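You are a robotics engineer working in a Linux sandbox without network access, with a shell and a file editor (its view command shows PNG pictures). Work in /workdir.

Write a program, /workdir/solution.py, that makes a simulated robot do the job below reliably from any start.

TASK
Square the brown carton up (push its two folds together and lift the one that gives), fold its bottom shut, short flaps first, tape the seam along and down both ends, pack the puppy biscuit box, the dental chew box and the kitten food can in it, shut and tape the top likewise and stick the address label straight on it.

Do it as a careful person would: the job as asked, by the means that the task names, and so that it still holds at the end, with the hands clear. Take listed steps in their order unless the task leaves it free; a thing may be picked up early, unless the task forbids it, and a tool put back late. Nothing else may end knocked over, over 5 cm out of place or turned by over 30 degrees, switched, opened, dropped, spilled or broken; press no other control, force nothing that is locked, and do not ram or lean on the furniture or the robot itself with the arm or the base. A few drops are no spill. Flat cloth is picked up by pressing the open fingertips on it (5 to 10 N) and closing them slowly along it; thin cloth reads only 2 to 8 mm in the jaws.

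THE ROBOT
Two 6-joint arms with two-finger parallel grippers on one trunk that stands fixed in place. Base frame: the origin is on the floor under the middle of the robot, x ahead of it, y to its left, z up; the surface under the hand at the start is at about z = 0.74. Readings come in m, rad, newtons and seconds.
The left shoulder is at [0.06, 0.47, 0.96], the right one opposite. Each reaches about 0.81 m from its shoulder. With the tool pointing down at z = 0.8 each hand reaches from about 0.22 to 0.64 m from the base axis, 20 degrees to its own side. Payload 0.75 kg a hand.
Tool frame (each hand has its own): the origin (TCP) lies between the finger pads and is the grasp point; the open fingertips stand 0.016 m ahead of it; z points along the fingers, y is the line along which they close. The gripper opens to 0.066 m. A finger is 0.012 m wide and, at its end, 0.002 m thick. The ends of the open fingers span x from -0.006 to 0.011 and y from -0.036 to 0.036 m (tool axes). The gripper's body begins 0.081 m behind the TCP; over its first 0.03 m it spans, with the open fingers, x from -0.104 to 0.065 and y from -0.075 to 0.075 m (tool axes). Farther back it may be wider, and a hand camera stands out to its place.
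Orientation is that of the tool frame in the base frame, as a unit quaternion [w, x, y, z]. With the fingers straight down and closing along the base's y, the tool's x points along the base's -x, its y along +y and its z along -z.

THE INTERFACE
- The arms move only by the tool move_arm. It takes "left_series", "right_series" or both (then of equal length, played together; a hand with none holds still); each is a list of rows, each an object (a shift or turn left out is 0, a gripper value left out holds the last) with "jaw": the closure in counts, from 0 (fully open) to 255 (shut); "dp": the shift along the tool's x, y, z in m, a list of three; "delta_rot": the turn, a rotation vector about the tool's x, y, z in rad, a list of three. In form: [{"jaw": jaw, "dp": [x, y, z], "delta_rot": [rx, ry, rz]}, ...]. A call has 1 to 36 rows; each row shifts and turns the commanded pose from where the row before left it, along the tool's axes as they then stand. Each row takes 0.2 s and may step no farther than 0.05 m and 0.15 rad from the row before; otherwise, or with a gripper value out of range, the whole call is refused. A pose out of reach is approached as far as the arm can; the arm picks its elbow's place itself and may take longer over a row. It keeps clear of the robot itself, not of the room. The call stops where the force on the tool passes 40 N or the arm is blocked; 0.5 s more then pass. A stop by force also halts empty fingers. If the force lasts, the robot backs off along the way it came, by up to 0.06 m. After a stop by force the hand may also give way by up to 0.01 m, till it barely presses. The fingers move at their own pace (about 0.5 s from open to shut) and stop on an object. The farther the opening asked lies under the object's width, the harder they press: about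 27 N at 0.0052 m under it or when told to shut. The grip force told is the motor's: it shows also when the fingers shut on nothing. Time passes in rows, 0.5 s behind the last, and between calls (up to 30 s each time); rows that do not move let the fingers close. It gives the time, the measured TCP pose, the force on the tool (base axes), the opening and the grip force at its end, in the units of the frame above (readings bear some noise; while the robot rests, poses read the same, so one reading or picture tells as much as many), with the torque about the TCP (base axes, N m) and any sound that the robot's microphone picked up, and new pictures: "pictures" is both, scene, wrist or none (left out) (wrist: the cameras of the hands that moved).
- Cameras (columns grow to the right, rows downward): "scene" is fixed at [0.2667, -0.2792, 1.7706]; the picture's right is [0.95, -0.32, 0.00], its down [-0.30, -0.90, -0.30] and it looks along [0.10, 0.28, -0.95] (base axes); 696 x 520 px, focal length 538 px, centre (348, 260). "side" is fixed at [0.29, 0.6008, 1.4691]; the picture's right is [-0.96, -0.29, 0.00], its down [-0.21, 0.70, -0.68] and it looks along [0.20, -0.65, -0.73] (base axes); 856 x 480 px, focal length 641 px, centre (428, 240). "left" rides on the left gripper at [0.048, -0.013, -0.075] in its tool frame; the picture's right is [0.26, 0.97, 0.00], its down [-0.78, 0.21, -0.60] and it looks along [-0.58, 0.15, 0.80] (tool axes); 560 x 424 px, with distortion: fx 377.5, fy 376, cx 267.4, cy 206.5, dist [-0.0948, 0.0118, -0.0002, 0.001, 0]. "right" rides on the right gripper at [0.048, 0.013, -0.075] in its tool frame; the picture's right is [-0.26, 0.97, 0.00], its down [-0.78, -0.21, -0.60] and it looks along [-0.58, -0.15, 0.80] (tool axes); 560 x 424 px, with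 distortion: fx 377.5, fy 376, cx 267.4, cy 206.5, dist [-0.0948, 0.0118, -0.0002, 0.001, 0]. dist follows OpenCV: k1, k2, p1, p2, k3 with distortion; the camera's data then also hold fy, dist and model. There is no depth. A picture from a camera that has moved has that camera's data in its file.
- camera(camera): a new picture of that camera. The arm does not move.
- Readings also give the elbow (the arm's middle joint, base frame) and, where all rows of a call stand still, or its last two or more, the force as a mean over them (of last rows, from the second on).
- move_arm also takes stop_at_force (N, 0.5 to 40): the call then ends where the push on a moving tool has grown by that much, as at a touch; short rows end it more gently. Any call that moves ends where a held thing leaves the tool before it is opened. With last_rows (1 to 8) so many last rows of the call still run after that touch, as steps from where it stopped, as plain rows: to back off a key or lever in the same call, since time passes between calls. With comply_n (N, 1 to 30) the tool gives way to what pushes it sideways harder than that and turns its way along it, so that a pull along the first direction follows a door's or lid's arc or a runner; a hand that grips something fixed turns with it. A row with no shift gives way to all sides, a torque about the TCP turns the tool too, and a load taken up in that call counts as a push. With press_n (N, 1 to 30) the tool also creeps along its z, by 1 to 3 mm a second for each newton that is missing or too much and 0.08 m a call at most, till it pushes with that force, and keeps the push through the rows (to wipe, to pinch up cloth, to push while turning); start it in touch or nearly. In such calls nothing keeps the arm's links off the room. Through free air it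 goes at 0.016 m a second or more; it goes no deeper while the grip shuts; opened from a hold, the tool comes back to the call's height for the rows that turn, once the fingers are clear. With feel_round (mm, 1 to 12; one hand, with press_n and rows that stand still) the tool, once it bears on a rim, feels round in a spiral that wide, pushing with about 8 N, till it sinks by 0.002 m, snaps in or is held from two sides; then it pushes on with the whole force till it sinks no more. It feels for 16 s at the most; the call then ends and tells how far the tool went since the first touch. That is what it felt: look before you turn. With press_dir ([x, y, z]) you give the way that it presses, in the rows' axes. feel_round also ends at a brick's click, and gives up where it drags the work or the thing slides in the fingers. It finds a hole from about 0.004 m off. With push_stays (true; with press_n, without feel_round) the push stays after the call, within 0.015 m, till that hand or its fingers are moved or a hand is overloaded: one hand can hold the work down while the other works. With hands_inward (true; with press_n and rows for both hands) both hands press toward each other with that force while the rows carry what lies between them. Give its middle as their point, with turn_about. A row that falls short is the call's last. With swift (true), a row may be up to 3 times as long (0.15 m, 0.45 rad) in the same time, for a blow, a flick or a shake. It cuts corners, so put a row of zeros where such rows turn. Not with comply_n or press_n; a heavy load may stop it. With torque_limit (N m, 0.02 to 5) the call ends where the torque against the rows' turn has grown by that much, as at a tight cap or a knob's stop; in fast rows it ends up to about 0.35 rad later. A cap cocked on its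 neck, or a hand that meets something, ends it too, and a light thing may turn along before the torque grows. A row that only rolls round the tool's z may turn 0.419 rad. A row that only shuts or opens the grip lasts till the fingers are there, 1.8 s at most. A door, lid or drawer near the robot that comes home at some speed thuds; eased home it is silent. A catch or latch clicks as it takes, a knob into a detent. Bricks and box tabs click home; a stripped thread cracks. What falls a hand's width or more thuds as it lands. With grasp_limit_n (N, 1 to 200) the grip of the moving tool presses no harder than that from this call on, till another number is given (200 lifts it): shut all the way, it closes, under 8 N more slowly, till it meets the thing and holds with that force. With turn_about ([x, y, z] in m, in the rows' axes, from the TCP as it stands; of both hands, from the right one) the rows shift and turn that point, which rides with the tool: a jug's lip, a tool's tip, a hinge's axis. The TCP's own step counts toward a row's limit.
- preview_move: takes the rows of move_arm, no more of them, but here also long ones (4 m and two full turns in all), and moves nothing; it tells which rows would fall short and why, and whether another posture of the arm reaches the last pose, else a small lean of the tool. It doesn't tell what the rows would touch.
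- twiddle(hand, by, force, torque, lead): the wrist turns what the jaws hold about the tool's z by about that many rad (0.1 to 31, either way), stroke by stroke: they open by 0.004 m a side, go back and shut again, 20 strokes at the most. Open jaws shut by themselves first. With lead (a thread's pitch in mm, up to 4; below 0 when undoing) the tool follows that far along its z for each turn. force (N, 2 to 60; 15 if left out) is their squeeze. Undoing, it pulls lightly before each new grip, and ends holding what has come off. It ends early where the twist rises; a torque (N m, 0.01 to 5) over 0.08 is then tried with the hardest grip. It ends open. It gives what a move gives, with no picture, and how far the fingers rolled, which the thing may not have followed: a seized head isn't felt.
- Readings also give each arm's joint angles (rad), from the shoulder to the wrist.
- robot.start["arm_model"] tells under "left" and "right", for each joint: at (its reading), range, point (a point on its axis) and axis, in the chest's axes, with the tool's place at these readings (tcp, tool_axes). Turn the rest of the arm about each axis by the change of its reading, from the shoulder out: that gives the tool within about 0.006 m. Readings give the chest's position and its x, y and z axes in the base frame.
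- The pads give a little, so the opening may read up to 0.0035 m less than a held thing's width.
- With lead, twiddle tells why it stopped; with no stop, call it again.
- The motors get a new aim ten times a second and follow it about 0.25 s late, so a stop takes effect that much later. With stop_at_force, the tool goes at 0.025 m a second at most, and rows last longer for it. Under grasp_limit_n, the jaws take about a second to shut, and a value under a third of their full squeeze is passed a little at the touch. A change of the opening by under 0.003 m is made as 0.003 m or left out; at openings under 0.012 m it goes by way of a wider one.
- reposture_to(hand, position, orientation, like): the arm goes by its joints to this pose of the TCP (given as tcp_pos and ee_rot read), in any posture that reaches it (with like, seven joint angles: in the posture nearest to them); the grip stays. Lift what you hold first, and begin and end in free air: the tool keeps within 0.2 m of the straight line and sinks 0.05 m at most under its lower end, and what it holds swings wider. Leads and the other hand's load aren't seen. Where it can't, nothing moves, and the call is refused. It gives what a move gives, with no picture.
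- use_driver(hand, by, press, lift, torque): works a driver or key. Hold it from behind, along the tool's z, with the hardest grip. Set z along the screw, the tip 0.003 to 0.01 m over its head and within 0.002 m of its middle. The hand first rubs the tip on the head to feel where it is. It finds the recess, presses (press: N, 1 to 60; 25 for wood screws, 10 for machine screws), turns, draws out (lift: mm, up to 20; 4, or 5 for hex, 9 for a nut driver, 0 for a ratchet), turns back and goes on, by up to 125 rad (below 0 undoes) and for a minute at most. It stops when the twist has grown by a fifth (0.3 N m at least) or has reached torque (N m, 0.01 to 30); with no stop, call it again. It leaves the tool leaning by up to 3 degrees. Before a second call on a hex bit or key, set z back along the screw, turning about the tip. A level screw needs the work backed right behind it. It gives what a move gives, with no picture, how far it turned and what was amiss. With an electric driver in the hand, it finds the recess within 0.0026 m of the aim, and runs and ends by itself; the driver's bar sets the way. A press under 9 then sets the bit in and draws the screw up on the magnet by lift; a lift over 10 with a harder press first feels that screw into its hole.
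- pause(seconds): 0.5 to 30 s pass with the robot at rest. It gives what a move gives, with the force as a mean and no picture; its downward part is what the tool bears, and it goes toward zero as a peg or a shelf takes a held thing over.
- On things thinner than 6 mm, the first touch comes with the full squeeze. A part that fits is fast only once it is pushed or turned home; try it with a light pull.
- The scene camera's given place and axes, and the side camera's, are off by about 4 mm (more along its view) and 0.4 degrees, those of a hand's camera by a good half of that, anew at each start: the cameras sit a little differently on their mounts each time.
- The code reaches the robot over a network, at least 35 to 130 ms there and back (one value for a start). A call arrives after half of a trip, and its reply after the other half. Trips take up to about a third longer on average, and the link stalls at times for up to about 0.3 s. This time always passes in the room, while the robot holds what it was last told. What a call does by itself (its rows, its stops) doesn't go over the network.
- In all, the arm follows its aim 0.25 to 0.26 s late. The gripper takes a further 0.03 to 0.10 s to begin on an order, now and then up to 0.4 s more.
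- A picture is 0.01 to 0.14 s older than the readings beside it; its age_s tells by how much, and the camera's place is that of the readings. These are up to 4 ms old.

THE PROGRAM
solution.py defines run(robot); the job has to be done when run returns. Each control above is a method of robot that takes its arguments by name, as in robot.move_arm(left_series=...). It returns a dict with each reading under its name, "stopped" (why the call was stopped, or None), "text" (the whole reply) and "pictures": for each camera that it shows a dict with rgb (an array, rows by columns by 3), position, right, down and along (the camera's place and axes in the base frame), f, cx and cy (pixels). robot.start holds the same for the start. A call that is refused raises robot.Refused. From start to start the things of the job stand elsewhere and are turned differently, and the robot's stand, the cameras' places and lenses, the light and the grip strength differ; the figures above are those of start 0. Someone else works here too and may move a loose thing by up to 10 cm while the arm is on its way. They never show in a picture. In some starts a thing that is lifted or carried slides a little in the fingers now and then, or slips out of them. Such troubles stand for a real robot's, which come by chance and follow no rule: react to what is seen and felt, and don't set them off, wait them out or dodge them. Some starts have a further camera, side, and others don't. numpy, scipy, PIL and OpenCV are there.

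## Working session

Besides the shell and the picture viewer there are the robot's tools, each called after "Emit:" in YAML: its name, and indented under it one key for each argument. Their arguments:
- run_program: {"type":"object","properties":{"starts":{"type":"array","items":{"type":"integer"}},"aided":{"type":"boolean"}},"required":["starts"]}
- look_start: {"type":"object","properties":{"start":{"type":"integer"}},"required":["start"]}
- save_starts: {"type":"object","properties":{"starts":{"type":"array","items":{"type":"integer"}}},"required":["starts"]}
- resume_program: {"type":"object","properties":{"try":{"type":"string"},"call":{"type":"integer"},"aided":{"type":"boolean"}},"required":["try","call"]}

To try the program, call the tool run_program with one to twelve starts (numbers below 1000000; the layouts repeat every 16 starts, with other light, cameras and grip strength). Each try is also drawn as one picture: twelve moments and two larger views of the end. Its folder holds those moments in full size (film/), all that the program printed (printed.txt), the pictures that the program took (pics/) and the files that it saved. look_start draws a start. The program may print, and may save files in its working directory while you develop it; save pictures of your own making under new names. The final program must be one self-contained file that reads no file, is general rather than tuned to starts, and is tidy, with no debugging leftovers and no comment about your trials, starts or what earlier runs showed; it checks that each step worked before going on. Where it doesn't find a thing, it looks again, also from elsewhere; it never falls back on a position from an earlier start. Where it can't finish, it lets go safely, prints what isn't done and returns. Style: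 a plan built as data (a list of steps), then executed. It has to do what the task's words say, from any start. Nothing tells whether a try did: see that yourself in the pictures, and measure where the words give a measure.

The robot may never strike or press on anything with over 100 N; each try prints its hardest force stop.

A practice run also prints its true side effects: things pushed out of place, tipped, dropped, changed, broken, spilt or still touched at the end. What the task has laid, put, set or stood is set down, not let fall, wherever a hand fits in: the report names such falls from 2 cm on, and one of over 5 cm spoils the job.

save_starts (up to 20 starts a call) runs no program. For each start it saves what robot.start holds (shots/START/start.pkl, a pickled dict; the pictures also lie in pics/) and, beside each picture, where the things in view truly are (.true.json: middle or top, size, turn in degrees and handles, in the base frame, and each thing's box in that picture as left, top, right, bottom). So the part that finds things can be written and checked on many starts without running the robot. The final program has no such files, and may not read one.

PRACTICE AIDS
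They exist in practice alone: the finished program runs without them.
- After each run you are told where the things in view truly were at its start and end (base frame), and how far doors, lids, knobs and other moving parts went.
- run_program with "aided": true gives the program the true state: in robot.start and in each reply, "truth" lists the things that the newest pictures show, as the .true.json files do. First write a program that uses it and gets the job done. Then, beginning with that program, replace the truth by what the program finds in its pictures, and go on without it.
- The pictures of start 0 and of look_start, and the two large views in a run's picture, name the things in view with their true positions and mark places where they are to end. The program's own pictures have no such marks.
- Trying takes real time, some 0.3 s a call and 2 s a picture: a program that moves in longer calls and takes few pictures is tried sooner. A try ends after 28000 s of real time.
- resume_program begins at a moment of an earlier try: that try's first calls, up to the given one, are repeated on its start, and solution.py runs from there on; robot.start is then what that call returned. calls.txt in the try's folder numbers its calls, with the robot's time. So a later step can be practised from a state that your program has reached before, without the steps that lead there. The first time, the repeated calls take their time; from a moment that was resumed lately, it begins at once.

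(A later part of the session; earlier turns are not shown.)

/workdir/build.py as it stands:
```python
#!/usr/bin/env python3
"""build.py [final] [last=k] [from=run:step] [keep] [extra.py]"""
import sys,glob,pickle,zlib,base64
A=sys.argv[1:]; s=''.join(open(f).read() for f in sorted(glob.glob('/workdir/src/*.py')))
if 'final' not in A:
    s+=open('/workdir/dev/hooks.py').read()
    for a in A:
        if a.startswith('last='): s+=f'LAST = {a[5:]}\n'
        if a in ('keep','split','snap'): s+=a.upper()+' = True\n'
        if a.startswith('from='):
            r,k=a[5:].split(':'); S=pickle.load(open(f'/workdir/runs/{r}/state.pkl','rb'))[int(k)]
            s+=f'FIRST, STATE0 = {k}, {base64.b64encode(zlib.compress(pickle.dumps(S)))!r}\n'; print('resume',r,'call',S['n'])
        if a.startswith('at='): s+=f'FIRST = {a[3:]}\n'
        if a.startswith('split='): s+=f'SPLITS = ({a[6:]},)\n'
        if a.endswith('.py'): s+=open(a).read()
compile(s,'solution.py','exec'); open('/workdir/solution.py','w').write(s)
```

```bash
cd /workdir && cat src/e_job.py
```

```text
# ---------------------------------------------------------------- looking, weighing up and moving

UNWORKABLE, LIKING = 1000, 0.03
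UNSURVEYED = [block((0.175, 1.2), (-1, 1), (0.7, 0.88)), block((0.64, 1.2), (-1, 1), (0.7, 1.2))]
SURVEY = [  # for the left and the right camera: where it is, where it looks and its roll
    (((0.33, 0.20, 1.12), (0.42, 0.15, 0.76), 0), ((0.35, -0.45, 1.12), (0.47, -0.48, 0.76), 0)),
    (((0.45, 0.30, 1.10), (0.40, 0.05, 0.76), 90), ((0.48, -0.40, 1.10), (0.42, -0.15, 0.76), -90)),
    (((0.28, 0.35, 1.05), (0.58, 0.10, 0.80), 0), ((0.28, -0.13, 1.08), (0.55, 0.05, 0.78), 0)),
    (((0.25, 0.05, 1.10), (0.48, -0.15, 0.76), -45), ((0.30, -0.38, 1.10), (0.70, -0.15, 0.85), 60)),
    (((0.30, 0.08, 1.15), (0.70, 0.00, 0.85), 45), ((0.25, -0.28, 1.15), (0.45, -0.22, 0.76), -45)),
    (((0.48, 0.14, 1.12), (0.35, 0.08, 0.76), -90), ((0.42, -0.22, 1.12), (0.47, -0.48, 0.76), 90)),
    (((0.42, 0.22, 1.20), (0.48, -0.15, 0.76), 0), ((0.48, -0.22, 1.12), (0.35, -0.22, 0.76), 150)),
    (((0.22, 0.25, 1.15), (0.45, -0.05, 0.78), 0), ((0.24, -0.48, 1.15), (0.48, -0.12, 0.78), 0))]


def options(**values):
    """Lists the values, best first, that may be chosen for the arguments of a function that writes a script.

    A script is a list of legs (see lay_out), which may also have these entries:
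    travel: get there by any free way; load: what the hands carry from now on; sweep: points of a thing that is moved;
    feel: hands that correct their offset after the leg; bear: the same, along the push alone;
    may_stop: go on after a stop; check: called after the leg;
    otherwise: the legs that back out where the check fails; shun: parts of a handled thing that are not to be touched.
    """
    def mark(write):
        write.options = values
        return write
    return mark


def motion(leg):
    return {key: leg[key] for key in ("left", "right", "push", "jaws", "speed", "turn", "dwell") if key in leg}


def burden(margins):
    """What margins cost: nothing from 1 up, and under 0 they cannot be worked with."""
    return sum(UNWORKABLE * (1 - 0.3 * m) if m < 0 else (1 - m) ** 4 for m in margins if m < 1)


class Job:
    """The robot with all that it knows of the table."""

    def __init__(self, link):
        self.robot = Robot(link)
        self.eyes = Eyes(self.robot)
        self.carton, self.gun, self.label = Carton(), gun(), label()
        self.goods = [Good("puppy biscuit box", (0.105, 0.052, 0.038), "orange+white", (0.0, -0.05)),
                      Good("dental chew box", (0.08, 0.045, 0.032), "green+white", (0.036, 0.05)),
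                      Good("kitten food can", (0.056, 0.056, 0.038), "purple+white", (-0.043, 0.05))]
        self.things = [self.carton, self.gun, self.label] + self.goods
        self.edge, self.furniture, self.ground, self.views = None, STAND, UNSURVEYED, []
        self.bites = itertools.cycle((0.0085, 0.007, 0.01))

    def parts(self, *but):
        """The parts of the things on the table."""
        but += tuple(arm.load.thing for arm in self.robot.arm.values())
        return [part for thing in self.things if thing not in but for guess in [thing] + thing.doubts
                for part in guess.parts]

    def travel(self, goals, jaws=None):
        self.robot.travel(self.furniture + self.ground + self.parts(), goals, jaws)

    def viewpoint(self, hand, eyes, target, roll=None):
        """A tool pose that shows a target from the first of some places that it can, at a roll or with little ado."""
        arm, solid = self.robot.arm[hand], Solid(self.furniture + self.ground + self.parts())
        for eye in eyes:
            poses = self.eyes.poses(hand, np.asarray(eye), np.asarray(target))
            found = [(np.abs(q - arm.q).max() if roll is None else abs(wrap(15 * k - roll, 360)), k, q)
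                     for k, (q, slack) in enumerate(solve(hand, T) for T in poses) if slack > 0.15]
            for _, k, q in sorted(found):
                if solid.distances(np.vstack(arm_skin(hand, q, OPEN))).min() > 0.02:
                    return poses[k]
        raise Failure(f"the {hand} hand finds no place to look from")

    def watch(self, target, hands=HANDS, far=0.36, swing=0, steep=52):
        """Turn the hands' cameras on a point, each from its own side or swung round from there."""
        goals = {}
        for hand in hands:
            x, y, _ = SHOULDER[hand] - target
            goals[hand] = self.viewpoint(hand, [
                target + far * more * rz(math.atan2(y, x) - SIDE[hand] * rad(round_)) @ slant(X, Z, steep + up)
                for more in (1, 1.3, 1.7) for round_ in (swing, swing / 2, 20, 0) for up in (0, 12, -12)], target)
        self.travel(goals, {hand: OPEN for hand in hands if not self.robot.arm[hand].load.thing})

    def find(self, thing, cameras, **search):
        """Take pictures and find a thing in them. Returns whether it was found."""
        self.views = [self.eyes.shoot(camera) for camera in cameras]
        return locate(thing, self.views, self.parts(thing), **search)

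    def look(self, thing, hands=HANDS, **how):
        """Find a thing anew; where it does not show, look again from elsewhere."""
        target = skin(thing.parts, 0.05).mean(0)
        for elsewhere in ({}, dict(swing=45, far=0.45), dict(swing=-30, steep=70, far=0.45)):
            self.watch(target, hands, **{**how, **elsewhere})
            if self.find(thing, [*hands, *self.eyes.fixed], reach=(0.2, 0.2) if elsewhere else (0.12, 0.12)):
                return
        raise Failure(f"the {thing.name} is not to be seen")

    def searches(self):
        """For each thing in turn: the state round which it is looked for, how far off and how far turned."""
        yield self.carton, (0.43, -0.1, rad(90), rad(178), 0, 0, 0, 0), (0.17, 0.22), 0.6
        yield self.gun, (0.38, -0.45, 0), (0.17, 0.22), 0.8
        yield self.label, (0.55, 0.12, 0), (0.14, 0.22), 0.6
        for good in self.goods:
            yield good, (0.42, self.label.state[1] - 0.01, 0), (0.2, 0.2), 4

    def survey(self):
        """Take pictures from all round, calibrate the arms by them and find the table and the things."""
        for hand in HANDS:
            self.robot.anchor(hand)
        views = []
        for pair in SURVEY:
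            self.travel({hand: self.viewpoint(hand, [eye], target, roll)
                         for hand, (eye, target, roll) in zip(HANDS, pair)})
            views += [self.eyes.shoot(hand) for hand in HANDS]
        views += [self.eyes.shoot(camera) for camera in self.eyes.fixed]
        self.eyes.calibrate(views)
        self.edge = table_edge(views)
        for thing, near, reach, turn in self.searches():
            if not locate(thing, views, self.parts(thing), vec(*near), reach, turn):
                thing.state = vec(*near)
                self.look(thing)
        self.furnish()

    def furnish(self):
        """Keep off the cards at the back of the table and what stands about to the left."""
        self.furniture = STAND + [block((self.edge + 0.44, 1.2), (-1, 1), (0.7, 1.05))]
        self.ground = [block((self.edge, 1.2), (-1, 1), (0.6, TABLE)),
                       block((self.edge, 1.2), (self.label.state[1] + 0.09, 1), (0.6, TABLE + 0.085))]

    def strain(self, script, touched, room, enough):
        """How near a script takes the arms to their limits, to things and to each other. Stops counting at enough."""
        solid, arms = Solid(self.furniture + self.parts(*touched)), self.robot.arm
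        stations = {hand: [(arm.goal, arm.push, arm.opening)] for hand, arm in arms.items()}
        joints, loads, cost = {h: a.q for h, a in arms.items()}, {h: a.load for h, a in arms.items()}, 0
        for leg in script:
            loads.update(leg.get("load", {}))
            if "sweep" in leg:
                resting = np.append(leg["sweep"][leg["sweep"][:, 2] < TABLE + 0.01, 0], 1)
                cost += 3 * burden([(solid.distances(leg["sweep"]).min() + 0.003) / room,
                                    (np.percentile(resting, 15) - self.edge + 0.01) / 0.03])
            hands = [hand for hand in HANDS if hand in leg]
            stations = {hand: way[-1:] for hand, way in stations.items()}
            coarse = 99 if "travel" in leg else 1
            lay_out(stations, **{**motion(leg), "push": None, "dwell": 0, "speed": 0.05 * coarse, "turn": 0.3 * coarse})
            for k in range(1, len(stations["left"]) if hands else 0):
                margins = []
                for hand in hands:
                    T, _, opening = stations[hand][k]
                    last, (joints[hand], slack) = joints[hand], solve(hand, T)
                    tips, body = arm_skin(hand, joints[hand], opening)
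                    margins += [slack / 0.25, (1.6 * coarse - np.abs(joints[hand] - last).max()) / 0.8,
                                (solid.distances(np.vstack([tips, apply(T, loads[hand].skin)])).min() + 0.008) / room,
                                (min(solid.distances(body).min(), body[:, 2].min() - TABLE) + 0.003) / room]
                    if "shun" in leg:
                        margins.append((Solid(leg["shun"]).distances(np.vstack([tips, body])).min() + 0.003) / room)
                right = arm_parts("right", joints["right"], stations["right"][k][2])
                right += placed(stations["right"][k][0], loads["right"].parts)
                left = np.vstack(arm_skin("left", joints["left"], stations["left"][k][2]))
                cost += burden(margins + [(Solid(right).distances(left).min() + 0.005) / 0.025])
                if cost >= enough:
                    return cost
        return cost

    def weigh(self, write, choices, touched, room=0.025):
        """Choose among values for a script's arguments: one at a time and, if that is not enough, several at random.

        Returns the cost and the values.
        """
        counts, costs, random = [len(some) for some in choices.values()], {}, np.random.default_rng(0)

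        def values(picks):
            return {name: choices[name][k] for name, k in zip(choices, picks)}

        def better(best, picks):
            liking, bar = LIKING * sum(picks), costs.get(best, math.inf)
            if picks not in costs and liking < bar:
                costs[picks] = liking + self.strain(write(**values(picks)), touched, room, bar - liking)
            return picks if costs.get(picks, math.inf) < bar - 1e-9 else best

        best, start, leaps = better(None, (0,) * len(counts)), None, 0
        while start != best:
            start = best
            for n, count in enumerate(counts):
                for k in range(count):
                    best = better(best, best[:n] + (k,) + best[n + 1:])
            while start == best and leaps < min(60 * costs[best] - 30, 300):
                leaps += 1
                changed = random.random(len(counts)) < 3 / (len(counts) + 2)
                best = better(best, tuple(np.where(changed, random.integers(counts), best).tolist()))
        return costs[best], values(best)

    def choose(self, write, *things, touched=None, room=0.025, choices=None, **given):
        """The easiest way to do something with things: a function that writes its script for where they then are."""
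        fixed = functools.partial(write, *things, **given)
        cost, values = self.weigh(fixed, {**write.options, **(choices or {})}, touched or things, room)
        if cost >= UNWORKABLE:
            raise Failure(f"the arms have no room for {write.__name__.replace('_', ' ')}")
        return functools.partial(fixed, **values)

    def approach(self, thing, hands, plan):
        """Hover over a thing, with the first leg of a planned script, until a close look shows it where it is expected.

        Returns the function that writes the script.
        """
        for _ in range(4):
            write, expected = plan(), thing.frame
            self.perform(write()[:1])
            if not self.find(thing, hands):
                self.look(thing, hands)
            elif gap(expected, thing.frame)[0] < 0.02 and gap(expected, thing.frame)[1] < 0.15:
                return write
        raise Failure(f"the {thing.name} is never where it was seen")

    def perform(self, script):
        robot, pending = self.robot, []

        def flush():
            if pending:
                robot.move(*pending)
                pending.clear()

        for leg in script:
            if leg.keys() & {"load", "travel", "may_stop"}:
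                flush()
            for hand, load in leg.get("load", {}).items():
                robot.arm[hand].load = load
            if "travel" in leg:
                self.travel({hand: leg[hand] for hand in HANDS if hand in leg}, leg.get("jaws"))
            elif motion(leg) and not ("may_stop" in leg and robot.move(motion(leg), may_stop=True)):
                pending.append(motion(leg))
            if leg.keys() & {"feel", "bear", "check"}:
                flush()
            for hand in leg.get("bear", ()):
                robot.arm[hand].feel(steering=0)
            for hand in leg.get("feel", ()):
                robot.arm[hand].feel()
            try:
                leg.get("check", bool)(robot)
            except Failure:
                self.perform(leg.get("otherwise", []))
                raise
        flush()

    def back_off(self):
        """Stop pushing, let go of what is pinched, and draw the hands back and up till they are clear."""
        robot, ways = self.robot, {}
        for hand, arm in robot.arm.items():
            arm.stay()
            if arm.load.thing and arm.load.mass and arm.width < 0.004:
                arm.load = Load()
            if not arm.load.thing and arm.opening < arm.width - 0.002:
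                arm.opening = min(OPEN, arm.width + 0.014)
            ways[hand], solid = [arm.goal], Solid(self.ground + self.parts())
            level = abs(arm.goal[2, 2]) < 0.8 and not arm.load.thing
            for k, shift in enumerate([-0.01 * arm.goal[:3, 2]] * (3 * level) + [0.01 * Z] * 22):
                T = shifted(ways[hand][-1], shift)
                q, slack = solve(hand, T)
                if slack > 0.1 and (k < 5 or solid.distances(arm.skin(q)).min() < 0.04):
                    ways[hand].append(T)
        robot.move(dict(dwell=3), may_stop=True)
        robot.move(ways, may_stop=True)

    def do(self, write, *things, **how):
        self.perform(self.choose(write, *things, **how)())
```

```bash
cd /workdir && cat src/f_scripts.py
```

```text
# ---------------------------------------------------------------- the scripts

LEFT, RIGHT, NO_PUSH = ("left",), ("right",), np.zeros(3)
GUN_HANGS, HANDLE_WIDTH = (49, 0.05, 0.016), 0.022
LABEL_BITE, LABEL_LANE = 0.011, 0.045


def holds(hand, width, name):
    """A check that the jaws have something of that width between them."""
    def check(robot):
        if not width - 0.007 < robot.arm[hand].width < width + 0.004:
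            raise Failure(f"the {hand} hand has no proper hold of the {name}")
    return check


def arrived(hands, within, what):
    """A check that hands got to their goals."""
    def check(robot):
        if any(np.linalg.norm(robot.arm[hand].miss) > within for hand in hands):
            raise Failure(f"something is in the way of {what}")
    return check


@options(along=(0, 0.02, -0.02, 0.035, -0.035), left_tilt=(0, 15, 30), right_tilt=(0, 15, -15), left_roll=(1, -1),
         right_roll=(1, -1), slide=(0, 0.03, 0.05, 0.07, 0.09, 0.12, 0.14))
def squaring(carton, bite, along, left_tilt, right_tilt, left_roll, right_roll, slide):
    """Push the lying carton's folds together and lift the right one, while the left fingertips bar the other.

    A flat carton is taken by its fold's edge, at the height bite, and left half open. An open one is taken between
    the fingers and bent far past square, as it springs back; if it is nearly square, it needs no bar.
    """
    F, now = carton.frame, 180 - math.degrees(carton.state[3])
    ahead, fork, flat, barred = F[:3, 0], 0.04, now < 6, now < 80
    now = 2 if flat else now

    def slid(angle):
        return -barred * np.interp(angle, (max(now, 30), max(now + 8, 72)), (0, slide))

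    def left(angle, out=0.0, up=0.0):
        z = rx(-rad(left_tilt)) @ slant(-Z, -X, np.interp(angle, (45, 90), (25, 44)))
        return F @ tip([LONG / 2 + 0.001 + slid(angle) + out, along, (0.003 if slid(angle) else 0.001) + up],
                       aim(z, x=left_roll * np.cross(Z, z)))

    def right(angle, out=0.0, up=0.0):
        lean = np.interp(angle, (20, 60), (22, 45)) if flat else 22
        point = vec(slid(angle) - LONG / 2 - out, along, 2 * BOARD + up) + WIDE * slant(-X, Z, angle)
        if flat:
            point[2] -= 0.014 - bite
        else:
            point += fork * math.sin(rad(lean)) * vec(math.tan(rad(min(90 - angle, lean))), 0, -1) - BOARD * X
        R = rx(-rad(right_tilt)) @ aim(slant(-Z, X, lean), y=right_roll * X)
        return F @ tip(point + right_roll * fork / 2 * R[:, 1], R)

    def both(angle, out=0.0, up=0.0, **more):
        return dict(dict(left=left(angle, out, up)) if barred else {}, right=right(angle, out, up), **more)

    def squeezing(angle, **more):
        across = np.interp(angle, (2, 8, 20, 40, 70), (12, 16, 10, 5, 3)) * ahead
        down = np.interp(angle, (30, 45, 80, 92), (0, 1.5, 2, 5))
        return both(angle, push=dict(left=-barred * (across + (0 if slid(angle) else 2) * Z), right=across - down * Z),
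                    speed=0.005 if angle < 35 else 0.008, **more)

    def lifted(robot):
        if not -0.008 < (robot.right.miss - robot.left.miss) @ ahead < 0.02:
            raise Failure("the carton's fold did not come up")

    loose = dict.fromkeys(HANDS, NO_PUSH)
    script = [both(now, 0.012, 0.08, travel=True, jaws=dict(left=OPEN, right=OPEN)),
              both(now, 0.009, 0.06, jaws=dict(left=SHUT, right=fork), dwell=2),
              both(now, 0.009, 0.02, speed=0.012, feel=HANDS)]
    if barred:
        touching = dict(left=left(now, 0.009), push=dict(left=-3 * Z), speed=0.005)
        if flat:
            touching.update(right=right(now, 0.011, 0.001 - bite), push=dict.fromkeys(HANDS, -3 * Z))
        script += [dict(touching, feel=HANDS), dict(dwell=1, feel=HANDS),
                   both(now, 0.009, push=dict(left=-Z, right=NO_PUSH), speed=0.004)]
    script += [both(now, 0.001, speed=0.004), squeezing(now, dwell=1)]
    if flat:
        letting_down = [both(2, push=dict(left=-5 * ahead, right=5 * ahead), speed=0.008),
                        both(2, 0.012, 0.002, push=loose, speed=0.005)]
        return script + [
            *map(squeezing, (8, 14, 20)), squeezing(30, check=lifted, otherwise=letting_down),
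            *map(squeezing, (40, 50, 60, 72)), squeezing(85, dwell=8),
            dict(right=[shifted(right(angle), (slid(85) - slid(angle)) * ahead) for angle in (72, 60, 48, 36)],
                 push=loose, speed=0.005),
            dict(left=0.01 * ahead + 0.06 * Z, right=0.05 * Z - 0.03 * ahead, speed=0.012)]
    return script + [
        *[squeezing(angle) for angle in (14, 20, 30, 40, 50, 60, 72, 82, 92) if angle > now],
        dict(right=right(97), push=dict(left=NO_PUSH, right=1.5 * ahead - 7 * Z), speed=0.008),
        dict(left=[left(92) @ pose(-0.04 * Z), left(92, up=0.1) @ pose(-0.14 * Z)]) if barred else {},
        dict(right=[right(angle) for angle in (105, 115, 124, 135)], push=dict(right=ahead - 6 * Z), speed=0.008,
             dwell=12),
        dict(right=[right(angle) for angle in (122, 110, 98, 88)], push=dict(right=NO_PUSH), speed=0.006),
        dict(right=right(84, 0.01, 0.06), speed=0.015)]


def tumbling(carton, start, half, angle, end, squeeze, roll, tilts, left_roll):
    """Squeeze the carton between the hands and turn it about the line between them, no higher than it needs.

    The open right hand drives, the shut left one is a pivot. start is the frame midway between them, with y to the
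    left; end is the frame of the carton's middle when it is set down, with y to the left.
    """
    middle = apply(inv(start), carton.body(carton.state)[:3, 3])
    end = end @ pose(-ry(angle) @ middle - 0.002 * Z)
    own, shares = apply(inv(start), skin(carton.parts, 0.05)), np.linspace(0, 1, round(abs(angle) / 0.26) + 1)
    depths = [-(own @ ry(angle * done)[2]).min() for done in shares]
    pivot = aim(slant(-Y, -Z, tilts[0]), x=-Z) @ rz(rad(left_roll))

    def midway(done, z=None):
        M = between(start, end, done)
        return M if z is None else shifted(M, (z - M[2, 3]) * Z)

    def hands(done, z=None, out=0.0):
        turned = rad(roll) + angle * done
        tilt = rad(np.interp(done, (0, 1), tilts[1:])) * math.cos(turned)
        return dict(left=midway(done, z) @ tip((half + out) * Y + 0.005 * pivot[:, 0], pivot),
                    right=midway(done, z) @ tip(-(half + out) * Y, ry(turned) @ aim(Y, x=-Z) @ ry(tilt)))

    def carrying(done, z=None):
        across = midway(done)[:3, 1]

        def held(robot):
            if (robot.right.miss - robot.left.miss) @ across > 0.016:
                raise Failure("the carton is not between the hands")

        return dict(hands(done, z), push=dict(left=-squeeze * across, right=squeeze * across), speed=0.012, turn=0.12,
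                    sweep=apply(midway(done, z) @ pose(R=ry(angle * done)), own), check=held)

    return [dict(hands(0, start[2, 3] + 0.08, 0.04), travel=True, jaws=dict(left=SHUT, right=0.06)),
            dict(hands(0, out=0.015), feel=HANDS),
            dict(hands(0), speed=0.005),
            dict(push=carrying(0)["push"], dwell=1, feel=HANDS),
            *[carrying(done, TABLE + 0.022 + max(depths[k:])) for k, done in enumerate(shares)],
            dict(carrying(1), speed=0.008, dwell=1),
            dict(hands(1, out=0.02), push=dict(left=NO_PUSH, right=NO_PUSH), speed=0.008, may_stop=True),
            dict(hands(1, end[2, 3] + 0.1, 0.04))]


@options(x=(0.40, 0.42, 0.38, 0.44, 0.36), y=(-0.16, -0.14, -0.18, -0.12, -0.2, -0.1, -0.23), yaw=(0, -10, 10),
         roll=(90, -90, 60, -60), above=(0.015, 0.025, 0.035, 0.045), left_tilt=(10, 20, 30), right_tilt=(0, 8, 15),
         left_roll=(0, 40, -40))
def standing_up(carton, x, y, yaw, roll, above, left_tilt, right_tilt, left_roll):
    """Stand the lying tube on its top flaps. The right fingers, one over the other, keep it from folding."""
    start = pose(carton.body(carton.state)[:3, 3] + above * Z, rz(carton.state[2] - math.pi / 2))
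    end = shifted(spot(x, y, rad(yaw)), (FLAP + LONG_HINGE) * Z)
    return tumbling(carton, start, LONG / 2 + BOARD, math.pi / 2, end, 7, roll, (left_tilt, 0, right_tilt), left_roll)


@options(x=(0.40, 0.42, 0.38, 0.44, 0.36), y=(-0.25, -0.22, -0.19, -0.16, -0.13), yaw=(0, -10, 10, -20, 20),
         way=((1, 14), (-1, -14), (1, -166), (-1, 166)), left_tilt=(10, 20, 30), first_tilt=(8, 15, 22),
         last_tilt=(15, 22, 8), left_roll=(0, 40, -40))
def turning_over(carton, x, y, yaw, way, left_tilt, first_tilt, last_tilt, left_roll):
    """Turn the carton end over end on to its taped bottom."""
    start = shifted(carton.frame, (carton.middle - 0.016) * Z)
    end = shifted(spot(x, y, rad(yaw)), (LONG_HINGE + BOARD / 2) * Z)
    return tumbling(carton, start, WIDE / 2 + BOARD, way[0] * math.pi, end, 10, way[1],
                    (left_tilt, first_tilt, last_tilt), left_roll)


@options(flap=(3, 1), roll=(1, -1), along=(0, -0.04, 0.04), lean=(0, -20, 20), bow=(0, -0.03, -0.06, 0.03))
def shifting(carton, goal, flap, roll, along, lean, bow):
    """Pinch an upright long flap and slide the carton to a goal frame."""
    K, side = carton.frame, 2 - flap
    point = vec(along, side * (WIDE + BOARD) / 2, carton.middle + LONG_HINGE)
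    grip = pose(point + (FLAP - 0.022) * slant(Z, -side * Y, deg(carton.state[4 + flap])),
                aim(slant(-Z, X, lean), y=roll * Y))
    own = apply(inv(K), skin(carton.parts, 0.05))
    frames = [shifted(between(K, goal, done), bow * math.sin(math.pi * done) * Y) for done in np.linspace(0, 1, 7)[1:]]
    return [dict(right=shifted(K @ grip, 0.06 * Z), travel=True, jaws=dict(right=0.045)),
            dict(right=K @ grip, speed=0.012, check=arrived(RIGHT, 0.012, "pinching the flap")),
            dict(jaws=dict(right=SHUT), dwell=3),
            *[dict(right=T @ grip, sweep=apply(T, own), speed=0.012, turn=0.07) for T in frames],
            dict(dwell=1),
            dict(jaws=dict(right=0.045), dwell=3, may_stop=True),
            dict(right=shifted(goal @ grip, 0.06 * Z))]


@options(left_short_roll=(1, -1), right_short_roll=(1, -1), short_lean=(0, 8, -8))
def folding_short_flaps(carton, left_short_roll, right_short_roll, short_lean):
    """Bend both short flaps in at once, far enough for them to stay nearly flat."""
    K, rolls = carton.frame, dict(left=left_short_roll, right=right_short_roll)
    peak = 136 if carton.stance == "on flaps" else 126

    def both(angle, force=0.0, out=0.0):
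        leg = dict(push={}, speed=0.007)
        for hand, flap in (("left", 2), ("right", 0)):
            inward, at = SIDE[hand] * X, max(angle, deg(carton.state[4 + flap]))
            hinge, face = (carton.middle + SHORT_HINGE) * Z - inward * (LONG + BOARD) / 2, slant(-inward, Z, at)
            lean = np.interp(at, (0, 90, 125, 136), (50, 36, 29, 23)) + short_lean
            leg[hand] = K @ tip(hinge + 0.066 * slant(Z, inward, at) + (BOARD + out) * face,
                                aim(slant(-Z, inward, lean), x=rolls[hand] * inward))
            leg["push"][hand] = -force * K[:3, :3] @ face
        return leg

    return [dict(both(-20, out=0.04), travel=True, jaws=dict(left=SHUT, right=SHUT)),
            dict(both(-20, out=0.012), speed=0.012, feel=HANDS),
            *[both(angle, np.interp(angle, (0, 8, 30), (0, 2.5, 6))) for angle in (0, 8, 16, 30, 45, 60, 75, 90, 105, 118)],
            dict(both(peak, 6), dwell=25),
            both(110, 2.5), both(90), both(70),
            dict(both(60, out=0.04), speed=0.02)]


@options(left_swivel=(0, -15, 15, -30, 30), right_swivel=(0, 15, -15, 30, -30), press_roll=(1, -1),
         press_lean=(0, -8, 8, -15), press_swivel=(0, 15, -15), press_lane=(-0.04, -0.03, -0.02, -0.05))
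def folding_long_flaps(carton, left_swivel, right_swivel, press_roll, press_lean, press_swivel, press_lane):
    """Bend the long flaps down in turn, by their edges, so that the carton does not slide. The short flaps, which
    would jam the first one, are pressed flat one after the other meanwhile."""
    K, swivels = carton.frame, dict(left=left_swivel, right=right_swivel)

    def edge(hand, angle, force=0.0, up=0.0, **more):
        """The flank of the fingers lies on the flap's edge."""
        inward, at = -SIDE[hand] * Y, max(angle, deg(carton.state[6 - SIDE[hand]]))
        pitch = np.interp(at, (38, 55, 86), (4, 20, 44))
        R = rz(rad(swivels[hand])) @ aim(slant(inward, -Z, pitch), x=-Z)
        point = (carton.middle + LONG_HINGE + up) * Z - inward * (WIDE + BOARD) / 2
        point += FLAP * slant(Z, inward, at) + BOARD / 2 * math.sin(rad(at)) * Z
        return {hand: K @ pose(point - R @ vec(0.012, 0, TIP - 0.016), R), "speed": 0.006,
                "push": {hand: force * K[:3, :3] @ slant(-Z, inward, max(18 - pitch, 0))}, **more}

    def landing(hand):
        return [edge(hand, -20, up=0.012, speed=0.012, feel=(hand,)), edge(hand, -20, 5, feel=(hand,)), edge(hand, 12, 8)]

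    def finishing(hand):
        return [*[edge(hand, angle, 5.5) for angle in (46, 55, 65, 76)],
                edge(hand, 86, 5.5, dwell=22, check=arrived((hand,), 0.016, "a long flap")),
                edge(hand, 72, 2), edge(hand, 58), edge(hand, 46),
                {hand: K[:3, :3] @ vec(0, 0.05 * SIDE[hand], 0.06), "speed": 0.015}]

    def press(end, z, force=0.0, **more):
        R = rz(rad(press_swivel)) @ aim(slant(-Z, Y, press_lean), x=press_roll * Y)
        return dict(right=K @ tip([end * 0.055, press_lane, carton.middle + SHORT_HINGE + z], R),
                    push=dict(right=-force * Z), shun=flaps, **more)

    flaps = [carton.flap(3), carton.flap(1), carton.flap(1, 35)]
    over = 0.018 + FLAP * math.cos(min(carton.state[4], carton.state[6], math.pi / 2))
    return [dict(edge("left", -20, up=0.04), right=press(1, 0.12)["right"], travel=True, jaws=dict(left=SHUT, right=SHUT)),
            *landing("left"),
            press(1, over, feel=RIGHT), press(1, -0.003, 3, speed=0.005), edge("left", 22, 9),
            press(1, over, speed=0.01), press(-1, over), press(-1, -0.003, 3, speed=0.005),
            edge("left", 30, 9), edge("left", 38, 7.5),
            press(-1, 0.12), *finishing("left"),
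            edge("right", -20, up=0.04, travel=True), *landing("right"),
            edge("right", 24, 8), edge("right", 36, 7), *finishing("right")]


@options(hold_roll=(1, -1), hold_pitch=(45, 55, 38), hold_swivel=(0, -15, 15))
def holding_shut(carton, hold_roll, hold_pitch, hold_swivel):
    """Press both long flaps shut with the open left hand, at the near end of the seam."""
    def left(z, force=0.0, **more):
        R = rz(rad(hold_swivel)) @ aim(slant(X, -Z, hold_pitch), x=hold_roll * Z)
        return dict(dict(left=carton.frame @ tip([-0.09, 0, carton.top + 0.002 + z], R), push=dict(left=-force * Z),
                         speed=0.005), **more)

    return [left(0.1, travel=True, jaws=dict(left=OPEN)), left(0.07, speed=0.012, feel=LEFT),
            left(0.045), left(0.033, 4), left(0.018, 8), left(0, 10),
            left(0, 18, dwell=1, bear=LEFT, check=arrived(LEFT, 0.015, "holding the flaps shut"))]


def gun_grip(lean=40, along=0.056, height=0.02, swivel=0):
    """The tool's pose in the gun's frame."""
    return pose([along, 0, height], rz(rad(swivel)) @ aim(slant(-Z, X, lean), x=X))


@options(swivel=(0, 5, -5, 10, -10, 15, -15))
def taking_the_gun(gun, swivel):
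    T = gun.frame @ gun_grip(swivel=swivel)
    held = holds("right", HANDLE_WIDTH, gun.name)
    return [dict(right=shifted(T, 0.09 * Z), travel=True, jaws=dict(right=OPEN)),
            dict(right=shifted(T, 0.04 * Z), jaws=dict(right=0.046), speed=0.015, feel=RIGHT),
            dict(right=T, speed=0.01, check=arrived(RIGHT, 0.012, "the gun's handle")),
            dict(jaws=dict(right=SHUT), dwell=5, check=held),
            dict(right=shifted(T, 0.01 * Z), load=dict(right=Load(gun, gun_grip(), 0.45)), speed=0.005),
            dict(right=shifted(T, 0.04 * Z), load=dict(right=Load(gun, gun_grip())), speed=0.005, dwell=3),
            dict(right=shifted(T, 0.1 * Z), load=dict(right=Load(gun, gun_grip(*GUN_HANGS))), speed=0.012, check=held)]


@options(swivel=(0, 5, -5, 10, -10, 15, -15))
def laying_the_gun_down(gun, swivel):
    T = gun.frame @ gun_grip(swivel=swivel)
    return [dict(right=shifted(T, 0.1 * Z), travel=True),
            dict(right=shifted(T, 0.05 * Z), speed=0.012),
            dict(right=shifted(T, 0.012 * Z), load=dict(right=Load(gun, gun_grip(), 0.45)), speed=0.005),
            dict(right=T, load=dict(right=Load()), speed=0.005, dwell=1),
            dict(jaws=dict(right=0.046), dwell=3, may_stop=True),
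            dict(right=shifted(T, 0.08 * Z))]


@options(last_lead=(72, 62, 55, 48), aside_swivel=(-55, -35, -75), aside_roll=(-1, 1), rise=(0.03, 0.06, 0.09))
def taping(carton, gun, grip, last_lead, aside_swivel, aside_roll, rise):
    """Roll the gun up the far wall, along the seam and down the near wall, and draw it off till the tape parts.
    The left hand, which holds the flaps, moves aside half way."""
    K, end, top = carton.frame, LONG / 2 + BOARD, carton.top - 0.001

    def roller(x, z, lead, normal=90, force=0.0, out=0.0, **more):
        """The roller touches the point x, z from the direction normal; the handle is ahead of it by the lead angle."""
        face, R = slant(X, Z, normal), ry(-rad(lead)) @ np.column_stack([-Z, X, -Y])
        centre = vec(x, 0, z) + (ROLLER_RADIUS + out) * face
        return dict(dict(right=K @ pose(centre - R @ ROLLER, R) @ grip, push=dict(right=-force * K[:3, :3] @ face),
                         speed=0.005, turn=0.05), **more)

    def aside(up, out=0.0):
        return K @ tip([-0.03 - out, 0.066 + out, top + 0.006 + up], aim(rz(rad(aside_swivel)) @ X - Z, x=aside_roll * Z))

    def sticks(robot):
        if "rip" not in robot.heard:
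            raise Failure("the tape did not stick to the carton")

    low = top - TAPE_TAIL
    return [roller(end, top + 0.02, 0, 0, out=0.04, travel=True, load=dict(right=Load(gun, grip, touch=ROLLER))),
            roller(end, low, -6, 0, out=0.012, speed=0.01, feel=RIGHT),
            roller(end, low, -6, 0, 5, feel=RIGHT),
            roller(end, (low + top) / 2, -6, 0, 5, feel=RIGHT), roller(end, top - 0.004, -6, 0, 5, check=sticks),
            roller(end, top + 0.012, 0, 0, 2), roller(end, top, 8, 75, out=0.014), roller(end - 0.022, top, 16, out=0.008),
            roller(0.09, top, 20, 90, 7),
            *[roller(x, top, 22, 90, 7, feel=RIGHT) for x in (0.06, 0.025, -0.015)],
            dict(left=K[:3, :3] @ vec(-0.015, 0, 0.035), push=dict(left=NO_PUSH), speed=0.008),
            dict(left=aside(0.07, 0.04), travel=True, jaws=dict(left=SHUT)),
            dict(left=aside(0.025)),
            dict(left=aside(0), push=dict(left=-8 * Z), speed=0.008),
            dict(bear=LEFT), dict(push=dict(left=-18 * Z)),
            roller(-0.055, top, 24, 90, 7, feel=RIGHT), roller(-0.095, top, 30, 90, 7, feel=RIGHT),
            roller(-end - 0.006, top, 36, 90, 4),
            roller(-end, top, 48, 160, 1, out=0.012), roller(-end, top - 0.012, min(62, last_lead), 180, out=0.012),
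            *[roller(-end, z, last_lead, 180, 5, feel=RIGHT) for z in np.linspace(top - 0.026, low - 0.005, 3)],
            roller(-end, low - 0.005, last_lead, 180, out=0.01),
            roller(-end, low + rise / 2, 30, 180, out=0.05, turn=0.08),
            roller(-end, low + rise, 20, 180, out=0.105, dwell=2),
            dict(left=0.06 * Z, right=0.06 * Z, push=dict(left=NO_PUSH), speed=0.012)]


def good_grip(good, turn, pitch, along=0.0):
    """The tool's pose in the frame of a box or can that it holds across its width."""
    return pose([along, 0, good.size[2] - 0.007], rz(rad(turn)) @ aim(slant(-Z, X, pitch), y=Y))


def taking(good, hand, grip, away):
    """Take a box or can, draw it away (x, y) from what overhangs it and lift it."""
    start, held = good.frame @ grip, holds(hand, good.size[1], good.name)
    return [{hand: shifted(start, 0.085 * Z), "travel": True, "jaws": {hand: OPEN}},
            {hand: shifted(start, 0.035 * Z), "speed": 0.015, "feel": (hand,)},
            {hand: start, "speed": 0.01, "check": arrived((hand,), 0.012, f"the {good.name}")},
            {"jaws": {hand: SHUT}, "dwell": 6, "check": held},
            {hand: [shifted(start, vec(*away, z)) for z in (0.015, 0.04, 0.065)], "load": {hand: Load(good, grip)},
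             "speed": 0.015, "check": held}]


def setting_down(good, hand, way):
    """Lower a box or can through some tool poses, let it go at the last and rise to the height of the first."""
    held, free = holds(hand, good.size[1], good.name), arrived((hand,), 0.014, f"the {good.name}")
    return [{hand: way[0], "travel": True, "feel": (hand,), "check": held},
            *[{hand: T, "speed": 0.012, "check": lambda robot: (held(robot), free(robot))} for T in way[1:]],
            {"jaws": {hand: min(OPEN, good.size[1] + 0.012)}, "load": {hand: Load()}, "dwell": 3, "may_stop": True},
            {hand: (way[0][2, 3] - way[-1][2, 3] + 0.02) * Z, "speed": 0.018}]


def standing_on_table(good, hand, grip, goal):
    return setting_down(good, hand, [shifted(goal @ grip, z * Z) for z in (0.05, 0.0)])


TURNS = (0, 180, 90, -90, 45, -45, 135, -135)
AWAYS = ((0, 0), (-0.025, 0), (0, -0.025), (-0.02, -0.02), (0.025, 0), (0, 0.025))


@options(turn=TURNS, pitch=(0, 15, -15, 28, -28), away=AWAYS, x=(0.34, 0.36, 0.32, 0.38, 0.3, 0.41),
         y=(-0.04, -0.06, -0.02, -0.08, 0.0), yaw=tuple(range(0, 360, 30)))
def passing_over(good, turn, pitch, away, x, y, yaw):
    """Set a box or can down with the left hand where the right one can take it."""
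    goal, grip = spot(x, y, rad(yaw)), good_grip(good, turn, pitch)
    room = [drum(0, 0, 0.085, (0.11, 0.13))] + good.own
    return [*taking(good, "left", grip, away), *standing_on_table(good, "left", grip, goal),
            dict(sweep=apply(goal, skin(room, 0.04)))]


@options(turn=TURNS, end=(0, 180), pitch=(0, 10, -10, 20, -20), along=(0, 0.015, -0.015), away=AWAYS)
def packing(good, carton, turn, end, pitch, along, away):
    """Set a box or can down in its slot. The hand only just fits between the long flaps, so it leans over and goes in
    by a zigzag: first the fingers, then the lower end of its body, then the upper end."""
    (x, y), grip = good.slot, good_grip(good, turn, pitch, along if good.period else 0)
    side, lean = math.copysign(1, y), rad(24)
    T = pose([x, 0, 2 * BOARD + 0.003 + good.size[1] / 2 * math.sin(lean)], rx(side * lean) @ rz(rad(end - turn))) @ grip
    _, tip_y, tip_z = apply(T, TIP * Z)
    way = [carton.frame @ shifted(T, [0, side * out - tip_y, z - tip_z]) for out, z in (
        (0.025, 0.24), (0.03, 0.195), (0.048, 0.175), (0.048, 0.125), (0.034, 0.105), (0.034, 0.065), (0.04, tip_z))]
    ends = [part for k in (0, 2) for part in carton.parts[3 * k:3 * k + 2]]
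    return [*taking(good, "right", grip, away), *[dict(leg, shun=ends) for leg in setting_down(good, "right", way)]]


@options(roll=(1, -1), pitch=(30, 25, 36))
def labelling(label, carton, roll, pitch):
    """Peel the label off its feeder by the end that stands over, and lay it beside the seam, far end first."""
    R, back, K = aim(slant(X, -Z, pitch), y=roll * Z), -label.frame[:3, 0], carton.frame
    grip = tip([LABEL_BITE - LABEL_LENGTH / 2, 0, FEEDER_HEIGHT], R)
    hanging = Thing(label.name, [block((-0.045, 0.04), (-0.04, 0.04), (0, FEEDER_HEIGHT))], 0, mass=0)

    def left(x, z):
        return K @ tip([x + LABEL_BITE - LABEL_LENGTH / 2, LABEL_LANE, carton.top + z], R)

    return [dict(left=shifted(label.frame @ grip, 0.05 * back + 0.06 * Z), travel=True, jaws=dict(left=OPEN)),
            dict(left=shifted(label.frame @ grip, 0.03 * back), jaws=dict(left=0.03), speed=0.015, feel=LEFT),
            dict(left=label.frame @ grip, speed=0.008),
            dict(jaws=dict(left=SHUT), dwell=5),
            *[dict(left=away * back + up * Z, speed=0.005) for away, up in ((0.015, 0.03), (0.02, 0.03), (0.06, 0.08))],
            dict(left=left(0.007, 0.12), travel=True, load=dict(left=Load(hanging, grip)), feel=LEFT),
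            dict(left=left(0.007, 0.09), load=dict(left=Load()), speed=0.01, feel=LEFT),
            dict(left=[left(0.007, 0.06), left(0.002, 0.04), left(0, 0.025), left(0, 0.014)], speed=0.005)]


@options(right_roll=(1, -1), right_lean=(15, 5, 25), left_roll=(1, -1), left_lean=(35, 25, 45))
def smoothing(carton, right_roll, right_lean, left_roll, left_lean):
    """Pin the laid label, let it go and stroke it down from the middle to each end while the other hand holds."""
    axes = dict(left=aim(slant(-Z, X, left_lean), y=left_roll * Y), right=aim(slant(-Z, -X, right_lean), y=right_roll * Y))
    K = carton.frame

    def at(hand, x, z, force=0.0, **more):
        return {hand: K @ tip([x, LABEL_LANE, carton.top + z], axes[hand]), "push": {hand: -force * Z}, "speed": 0.008,
                **more}

    def strokes(hand):
        middle, end = SIDE[hand] * 0.004, -SIDE[hand] * 0.05
        return [leg for opening in (0.018, 0.052) for leg in (
            at(hand, middle, 0.015, jaws={hand: opening}, dwell=1), at(hand, middle, 0.001, 4), at(hand, end, 0.001, 4),
            at(hand, end, 0.015))]

    return [at("right", 0.045, 0.07, travel=True, jaws=dict(right=0.03)),
            at("right", 0.045, 0.02, feel=RIGHT), at("right", 0.045, 0.001, 12, feel=RIGHT),
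            dict(jaws=dict(left=0.008), dwell=3, may_stop=True),
            dict(left=K[:3, :3] @ vec(-0.035, 0, 0.01), speed=0.004, may_stop=True),
            dict(left=K[:3, :3] @ vec(-0.04, 0, 0.06)),
            at("left", -0.01, 0.06, travel=True), at("left", 0, 0.02, feel=LEFT), *strokes("left"),
            at("left", -0.045, 0.001, 12, feel=LEFT), at("right", 0.045, 0.015), *strokes("right"),
            dict(left=0.07 * Z, right=0.07 * Z, push=dict(left=NO_PUSH), speed=0.012)]
```

```bash
cd /workdir && ./build.py from=111_start1:11 && cat dev/hooks.py
```

```text
resume 111_start1 call 323


# ======== development hooks
import pickle, builtins, time, zlib, base64, traceback
np.set_printoptions(suppress=True, precision=3, linewidth=220)
_log = open('log.txt', 'w')
def print(*a, **k):
    builtins.print(*a, file=_log, **k); _log.flush()
def mm(v): return str(np.round(1000 * np.asarray(v)).astype(int).tolist()).replace(' ', '')
def ints(v): return str(np.round(np.asarray(v)).astype(int).tolist()).replace(' ', '')
class Link:
    def __init__(s, robot, n=0): s._r = robot; s.start = robot.start; s.n = n; s.Refused = robot.Refused; s.last = robot.start; s.truth = {}; s.t = 0; s.seen = {}; s.sounds = []
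    def __getattr__(s, name):
        f = getattr(s._r, name)
        def call(**k):
            r = f(**k); s.n += 1; s.t = r.get('time', s.t)
            if name != 'camera': s.truth = {}; s.last = r
            s.truth.update({t['name']: t for t in r.get('truth', [])})
            for n, t in s.truth.items():
                if 'centre' in t and not n.startswith('brown carton'):
                    c = vec(*t['centre'])
                    if n in s.seen and np.linalg.norm(c - s.seen[n]) > 0.012 and c[2] < 0.79 and s.seen[n][2] < 0.79: print(f'   MOVED [{s.n}] {n} {mm(s.seen[n])}->{mm(c)}')
                    s.seen[n] = c
            for l in r['text'].split('\n'):
                if name != 'camera' and ':' in l and not any(w in l.split(':')[0] for w in ('time','tcp_pos','ee_rot','wrist_force','moment','width','finger_force','joint angles','elbow','chest','allow a turn','stops so far','mean force','truth')):
                    if l.startswith('heard'): s.sounds.append(l[7:40])
                    else: print('   TXT', s.n, l[:150])
            return r
        return call
def carton_truth(T):
    o = ''
    if 'brown carton' in T: c = T['brown carton']; o = f"C{mm(c['centre'])} y{c['yaw']:.0f} t{c['tilt']} "
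    w = [t['now'] for n, t in sorted(T.items()) if n.startswith('brown carton') and n.endswith('wall') and 'now' in t and 'back' not in n]
    if w: o += f'wall={w[0]:.0f} '
    for n, t in sorted(T.items()):
        if n.startswith('brown carton') and n.endswith('flap') and abs(t['now']) > 2.5: o += ''.join(w[0] for w in n.split()[2:4]) + f"={t['now']:.0f} "
    return o
def versus(job, thing):
    T = job.robot.link.truth
    if thing.name == 'brown carton':
        P = np.array([p.T[:3, 3] for p in thing.parts]); d = []
        for n, t in T.items():
            if n == 'brown carton' or n.startswith('brown carton') and n.endswith('wall'): e = P[::3] - t['centre']; d.append(e[np.linalg.norm(e, axis=1).argmin()])
        o = f'{mm(thing.state[:2])} {ints(deg(thing.state[2:]))}'
        if d: o += f' err{mm(np.mean(d, 0))}'
        if 'brown carton' in T: o += f" {wrap(deg(thing.state[2]) - T['brown carton']['yaw'], 90):.1f}"
        return o + ' | ' + carton_truth(T)
    t = T.get('red tape gun' if 'gun' in thing.name else thing.name); o = f'{mm(thing.state[:2])} {deg(thing.state[2]):.0f}'
    if t is None: return o
    c = t['handles'][0] if 'gun' in thing.name else t['centre']
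    return o + f" err{mm(thing.state[:2] - c[:2])} {wrap(deg(thing.state[2]) - t['yaw'], 90):.1f} z{c[2]} t{t.get('tilt')}"
JOB = []
_refine, _locate, _weigh, _move, _find, _survey = refine, locate, Job.weigh, Robot.move, Job.find, Job.survey
QS = []
def refine(*a):
    r = _refine(*a); QS.append(r[1:]); return r
def locate(thing, views, *a, **k):
    QS.clear(); ok = _locate(thing, views, *a, **k); j = JOB[0]
    print(f"  see[{j.robot.link.n}] {thing.name[:12]} q{max(QS)[1]:.2f}/{len(QS)} " + (versus(j, thing) if ok else 'NOT FOUND ' + carton_truth(j.robot.link.truth)))
    if KEEP or not ok: pickle.dump(dict(views=[{k: x for k, x in v.__dict__.items() if k != 'maps'} for v in views], truth=j.robot.link.truth, name=thing.name, state=snapshot(j)), open(f'look{j.robot.link.n}.pkl', 'wb'))
    return ok
def weigh(s, write, choices, *a, **k):
    c, v = _weigh(s, write, choices, *a, **k)
    print(f"  plan {getattr(write, 'func', write).__name__} {c:.1f}", ' '.join(f'{n}:{x}' for n, x in v.items() if x != choices[n][0])); return c, v
SPLIT = SNAP = False; SPLITS = (); NOW = [0]
def move(s, *legs, **k):
    if (SPLIT or NOW[0] in SPLITS) and len(legs) > 1: return all([move(s, l, **k) for l in legs])
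    try: return _move(s, *legs, **k)
    finally:
        if legs[0].get('speed') != 1:
            L = s.link; hs = [h for h in HANDS if s.arm[h].push.any() or any(h in l or h in l.get('jaws', ()) for l in legs)]
            g, extra = L.truth.get('red tape gun'), ''
            if g and s.right.load.thing is JOB[0].gun and g['centre'][2] > 0.82:
                G = s.right.pose @ inv(s.right.load.grip); h = vec(*g['handles'][0]); d = unit(vec(*g['centre']) - h); e = G[:3, :3] @ unit([0.094, 0.0168, 0])
                P = h + rot(np.cross(e, d)) @ G[:3, :3] @ (ROLLER - 0.029 * Z); K = inv(JOB[0].carton.frame)
                if 'brown carton' in L.truth:
                    c = L.truth['brown carton']; yaw = JOB[0].carton.state[2]; yaw += rad(wrap(c['yaw'] - deg(yaw), 90)); o = vec(*c['centre']) - JOB[0].carton.frame[:3, 3]
                    K = inv(pose(vec(*c['centre']) - np.sign(o @ rz(yaw)[:, 1]) * 0.087 * rz(yaw)[:, 1] + 0.053 * Z, rz(yaw)))
                print(f"   g[{L.n}] goal{mm(apply(K, apply(s.right.goal, s.right.load.touch)))} m{mm(K[:3, :3] @ s.right.miss)} true{mm(apply(K, P))} off{mm(K[:3, :3] @ s.right.offset)} F{ints(K[:3, :3] @ L.last['right_wrist_force'])} w{1000 * s.right.width:.0f} lm{mm(s.left.miss)}", ','.join(L.sounds)); L.sounds.clear(); hs = None
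            if hs is not None: print(f"   .[{L.n}]", ' '.join(f"{h[0]}{mm(apply(s.arm[h].goal, s.arm[h].load.touch))} m{mm(s.arm[h].miss)} F{ints(L.last[h + '_wrist_force'])} w{1000 * s.arm[h].width:.0f}" for h in hs if h in legs[-1] or h in legs[-1].get('jaws', ()) or h in legs[-1].get('push', ()) or not any(o in legs[-1] or o in legs[-1].get('jaws', ()) for o in HANDS)), carton_truth(L.truth), ','.join(L.sounds)); L.sounds.clear()
            if SNAP: L.camera(camera=JOB[0].eyes.fixed[-1])
Job.weigh, Robot.move = weigh, move
_measure_grip = measure_grip
def measure_grip(job):
    grip = _measure_grip(job); g = job.robot.link.truth.get('red tape gun'); G = job.robot.right.pose @ inv(grip)
    print(f"  grip[{job.robot.link.n}] {mm(grip[:3, 3])} {deg(math.atan2(grip[0, 2], -grip[2, 2])):.1f}", g and f"err handle{mm(apply(G, 0.029 * Z) - g['handles'][0])} centre{mm(apply(G, [0.094, 0.0168, 0.029]) - g['centre'])}")
    pickle.dump(dict(views=[{k: x for k, x in v.__dict__.items() if k != 'maps'} for v in job.views], truth=job.robot.link.truth, tool=job.robot.right.pose, state=snapshot(job)), open(f'grip{job.robot.link.n}.pkl', 'wb'))
    return grip
def snapshot(job):
    return dict(things=[{k: v for k, v in t.__dict__.items() if k not in ('own', 'doubts')} for t in [job.carton, job.gun, job.label] + job.goods], names=[t.name for t in job.things], edge=job.edge,
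                arms={h: {k: v for k, v in a.__dict__.items() if k != 'load'} for h, a in job.robot.arm.items()}, trim=job.eyes.trim, mount=job.eyes.mount, fixed=job.eyes.fixed, n=job.robot.link.n)
def restore(job, S):
    for t, d in zip([job.carton, job.gun, job.label] + job.goods, S['things']): t.__dict__.update({k: v for k, v in d.items() if k not in ('slot', 'sure', 'mass', 'centre')})
    job.things = [t for t in job.things if t.name in S['names']]; job.edge = S['edge']; job.furnish()
    for h in HANDS: job.robot.arm[h].__dict__.update(S['arms'][h])
    job.eyes.trim, job.eyes.mount, job.eyes.fixed = S['trim'], S['mount'], S['fixed']
KEEP, FIRST, LAST, STATE0 = False, 0, 99, None
def run(robot):
    S = pickle.loads(zlib.decompress(base64.b64decode(STATE0))) if STATE0 else None
    link = Link(robot, S['n'] if S else 0)
    if S:
        pics = {c: dict(rgb=np.zeros((4, 4, 3)), right=X, down=Y, along=Z, position=Z, f=1, cx=1, cy=1) for c in HANDS}
        link.start = dict(robot.start, pictures=pics)
    job = Job(link); JOB.append(job); states = {}
    if S: restore(job, S)
    try:
        for k, step in enumerate(PLAN):
            if not FIRST <= k <= LAST: continue
            if k: states[k] = pickle.loads(pickle.dumps(snapshot(job))); pickle.dump(states, open('state.pkl', 'wb'))
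            NOW[0] = k; print(f'STEP {k} {step.what} [{link.n}] t={link.t}')
            if not carry_out(job, step): print('NOT DONE', step.what); break
        else:
            states[min(LAST, len(PLAN) - 1) + 1] = snapshot(job); pickle.dump(states, open('state.pkl', 'wb')); print('ALL DONE')
    except Exception:
        print(traceback.format_exc()[-1500:])
    print(f'END [{link.n}] t={link.t}')
```

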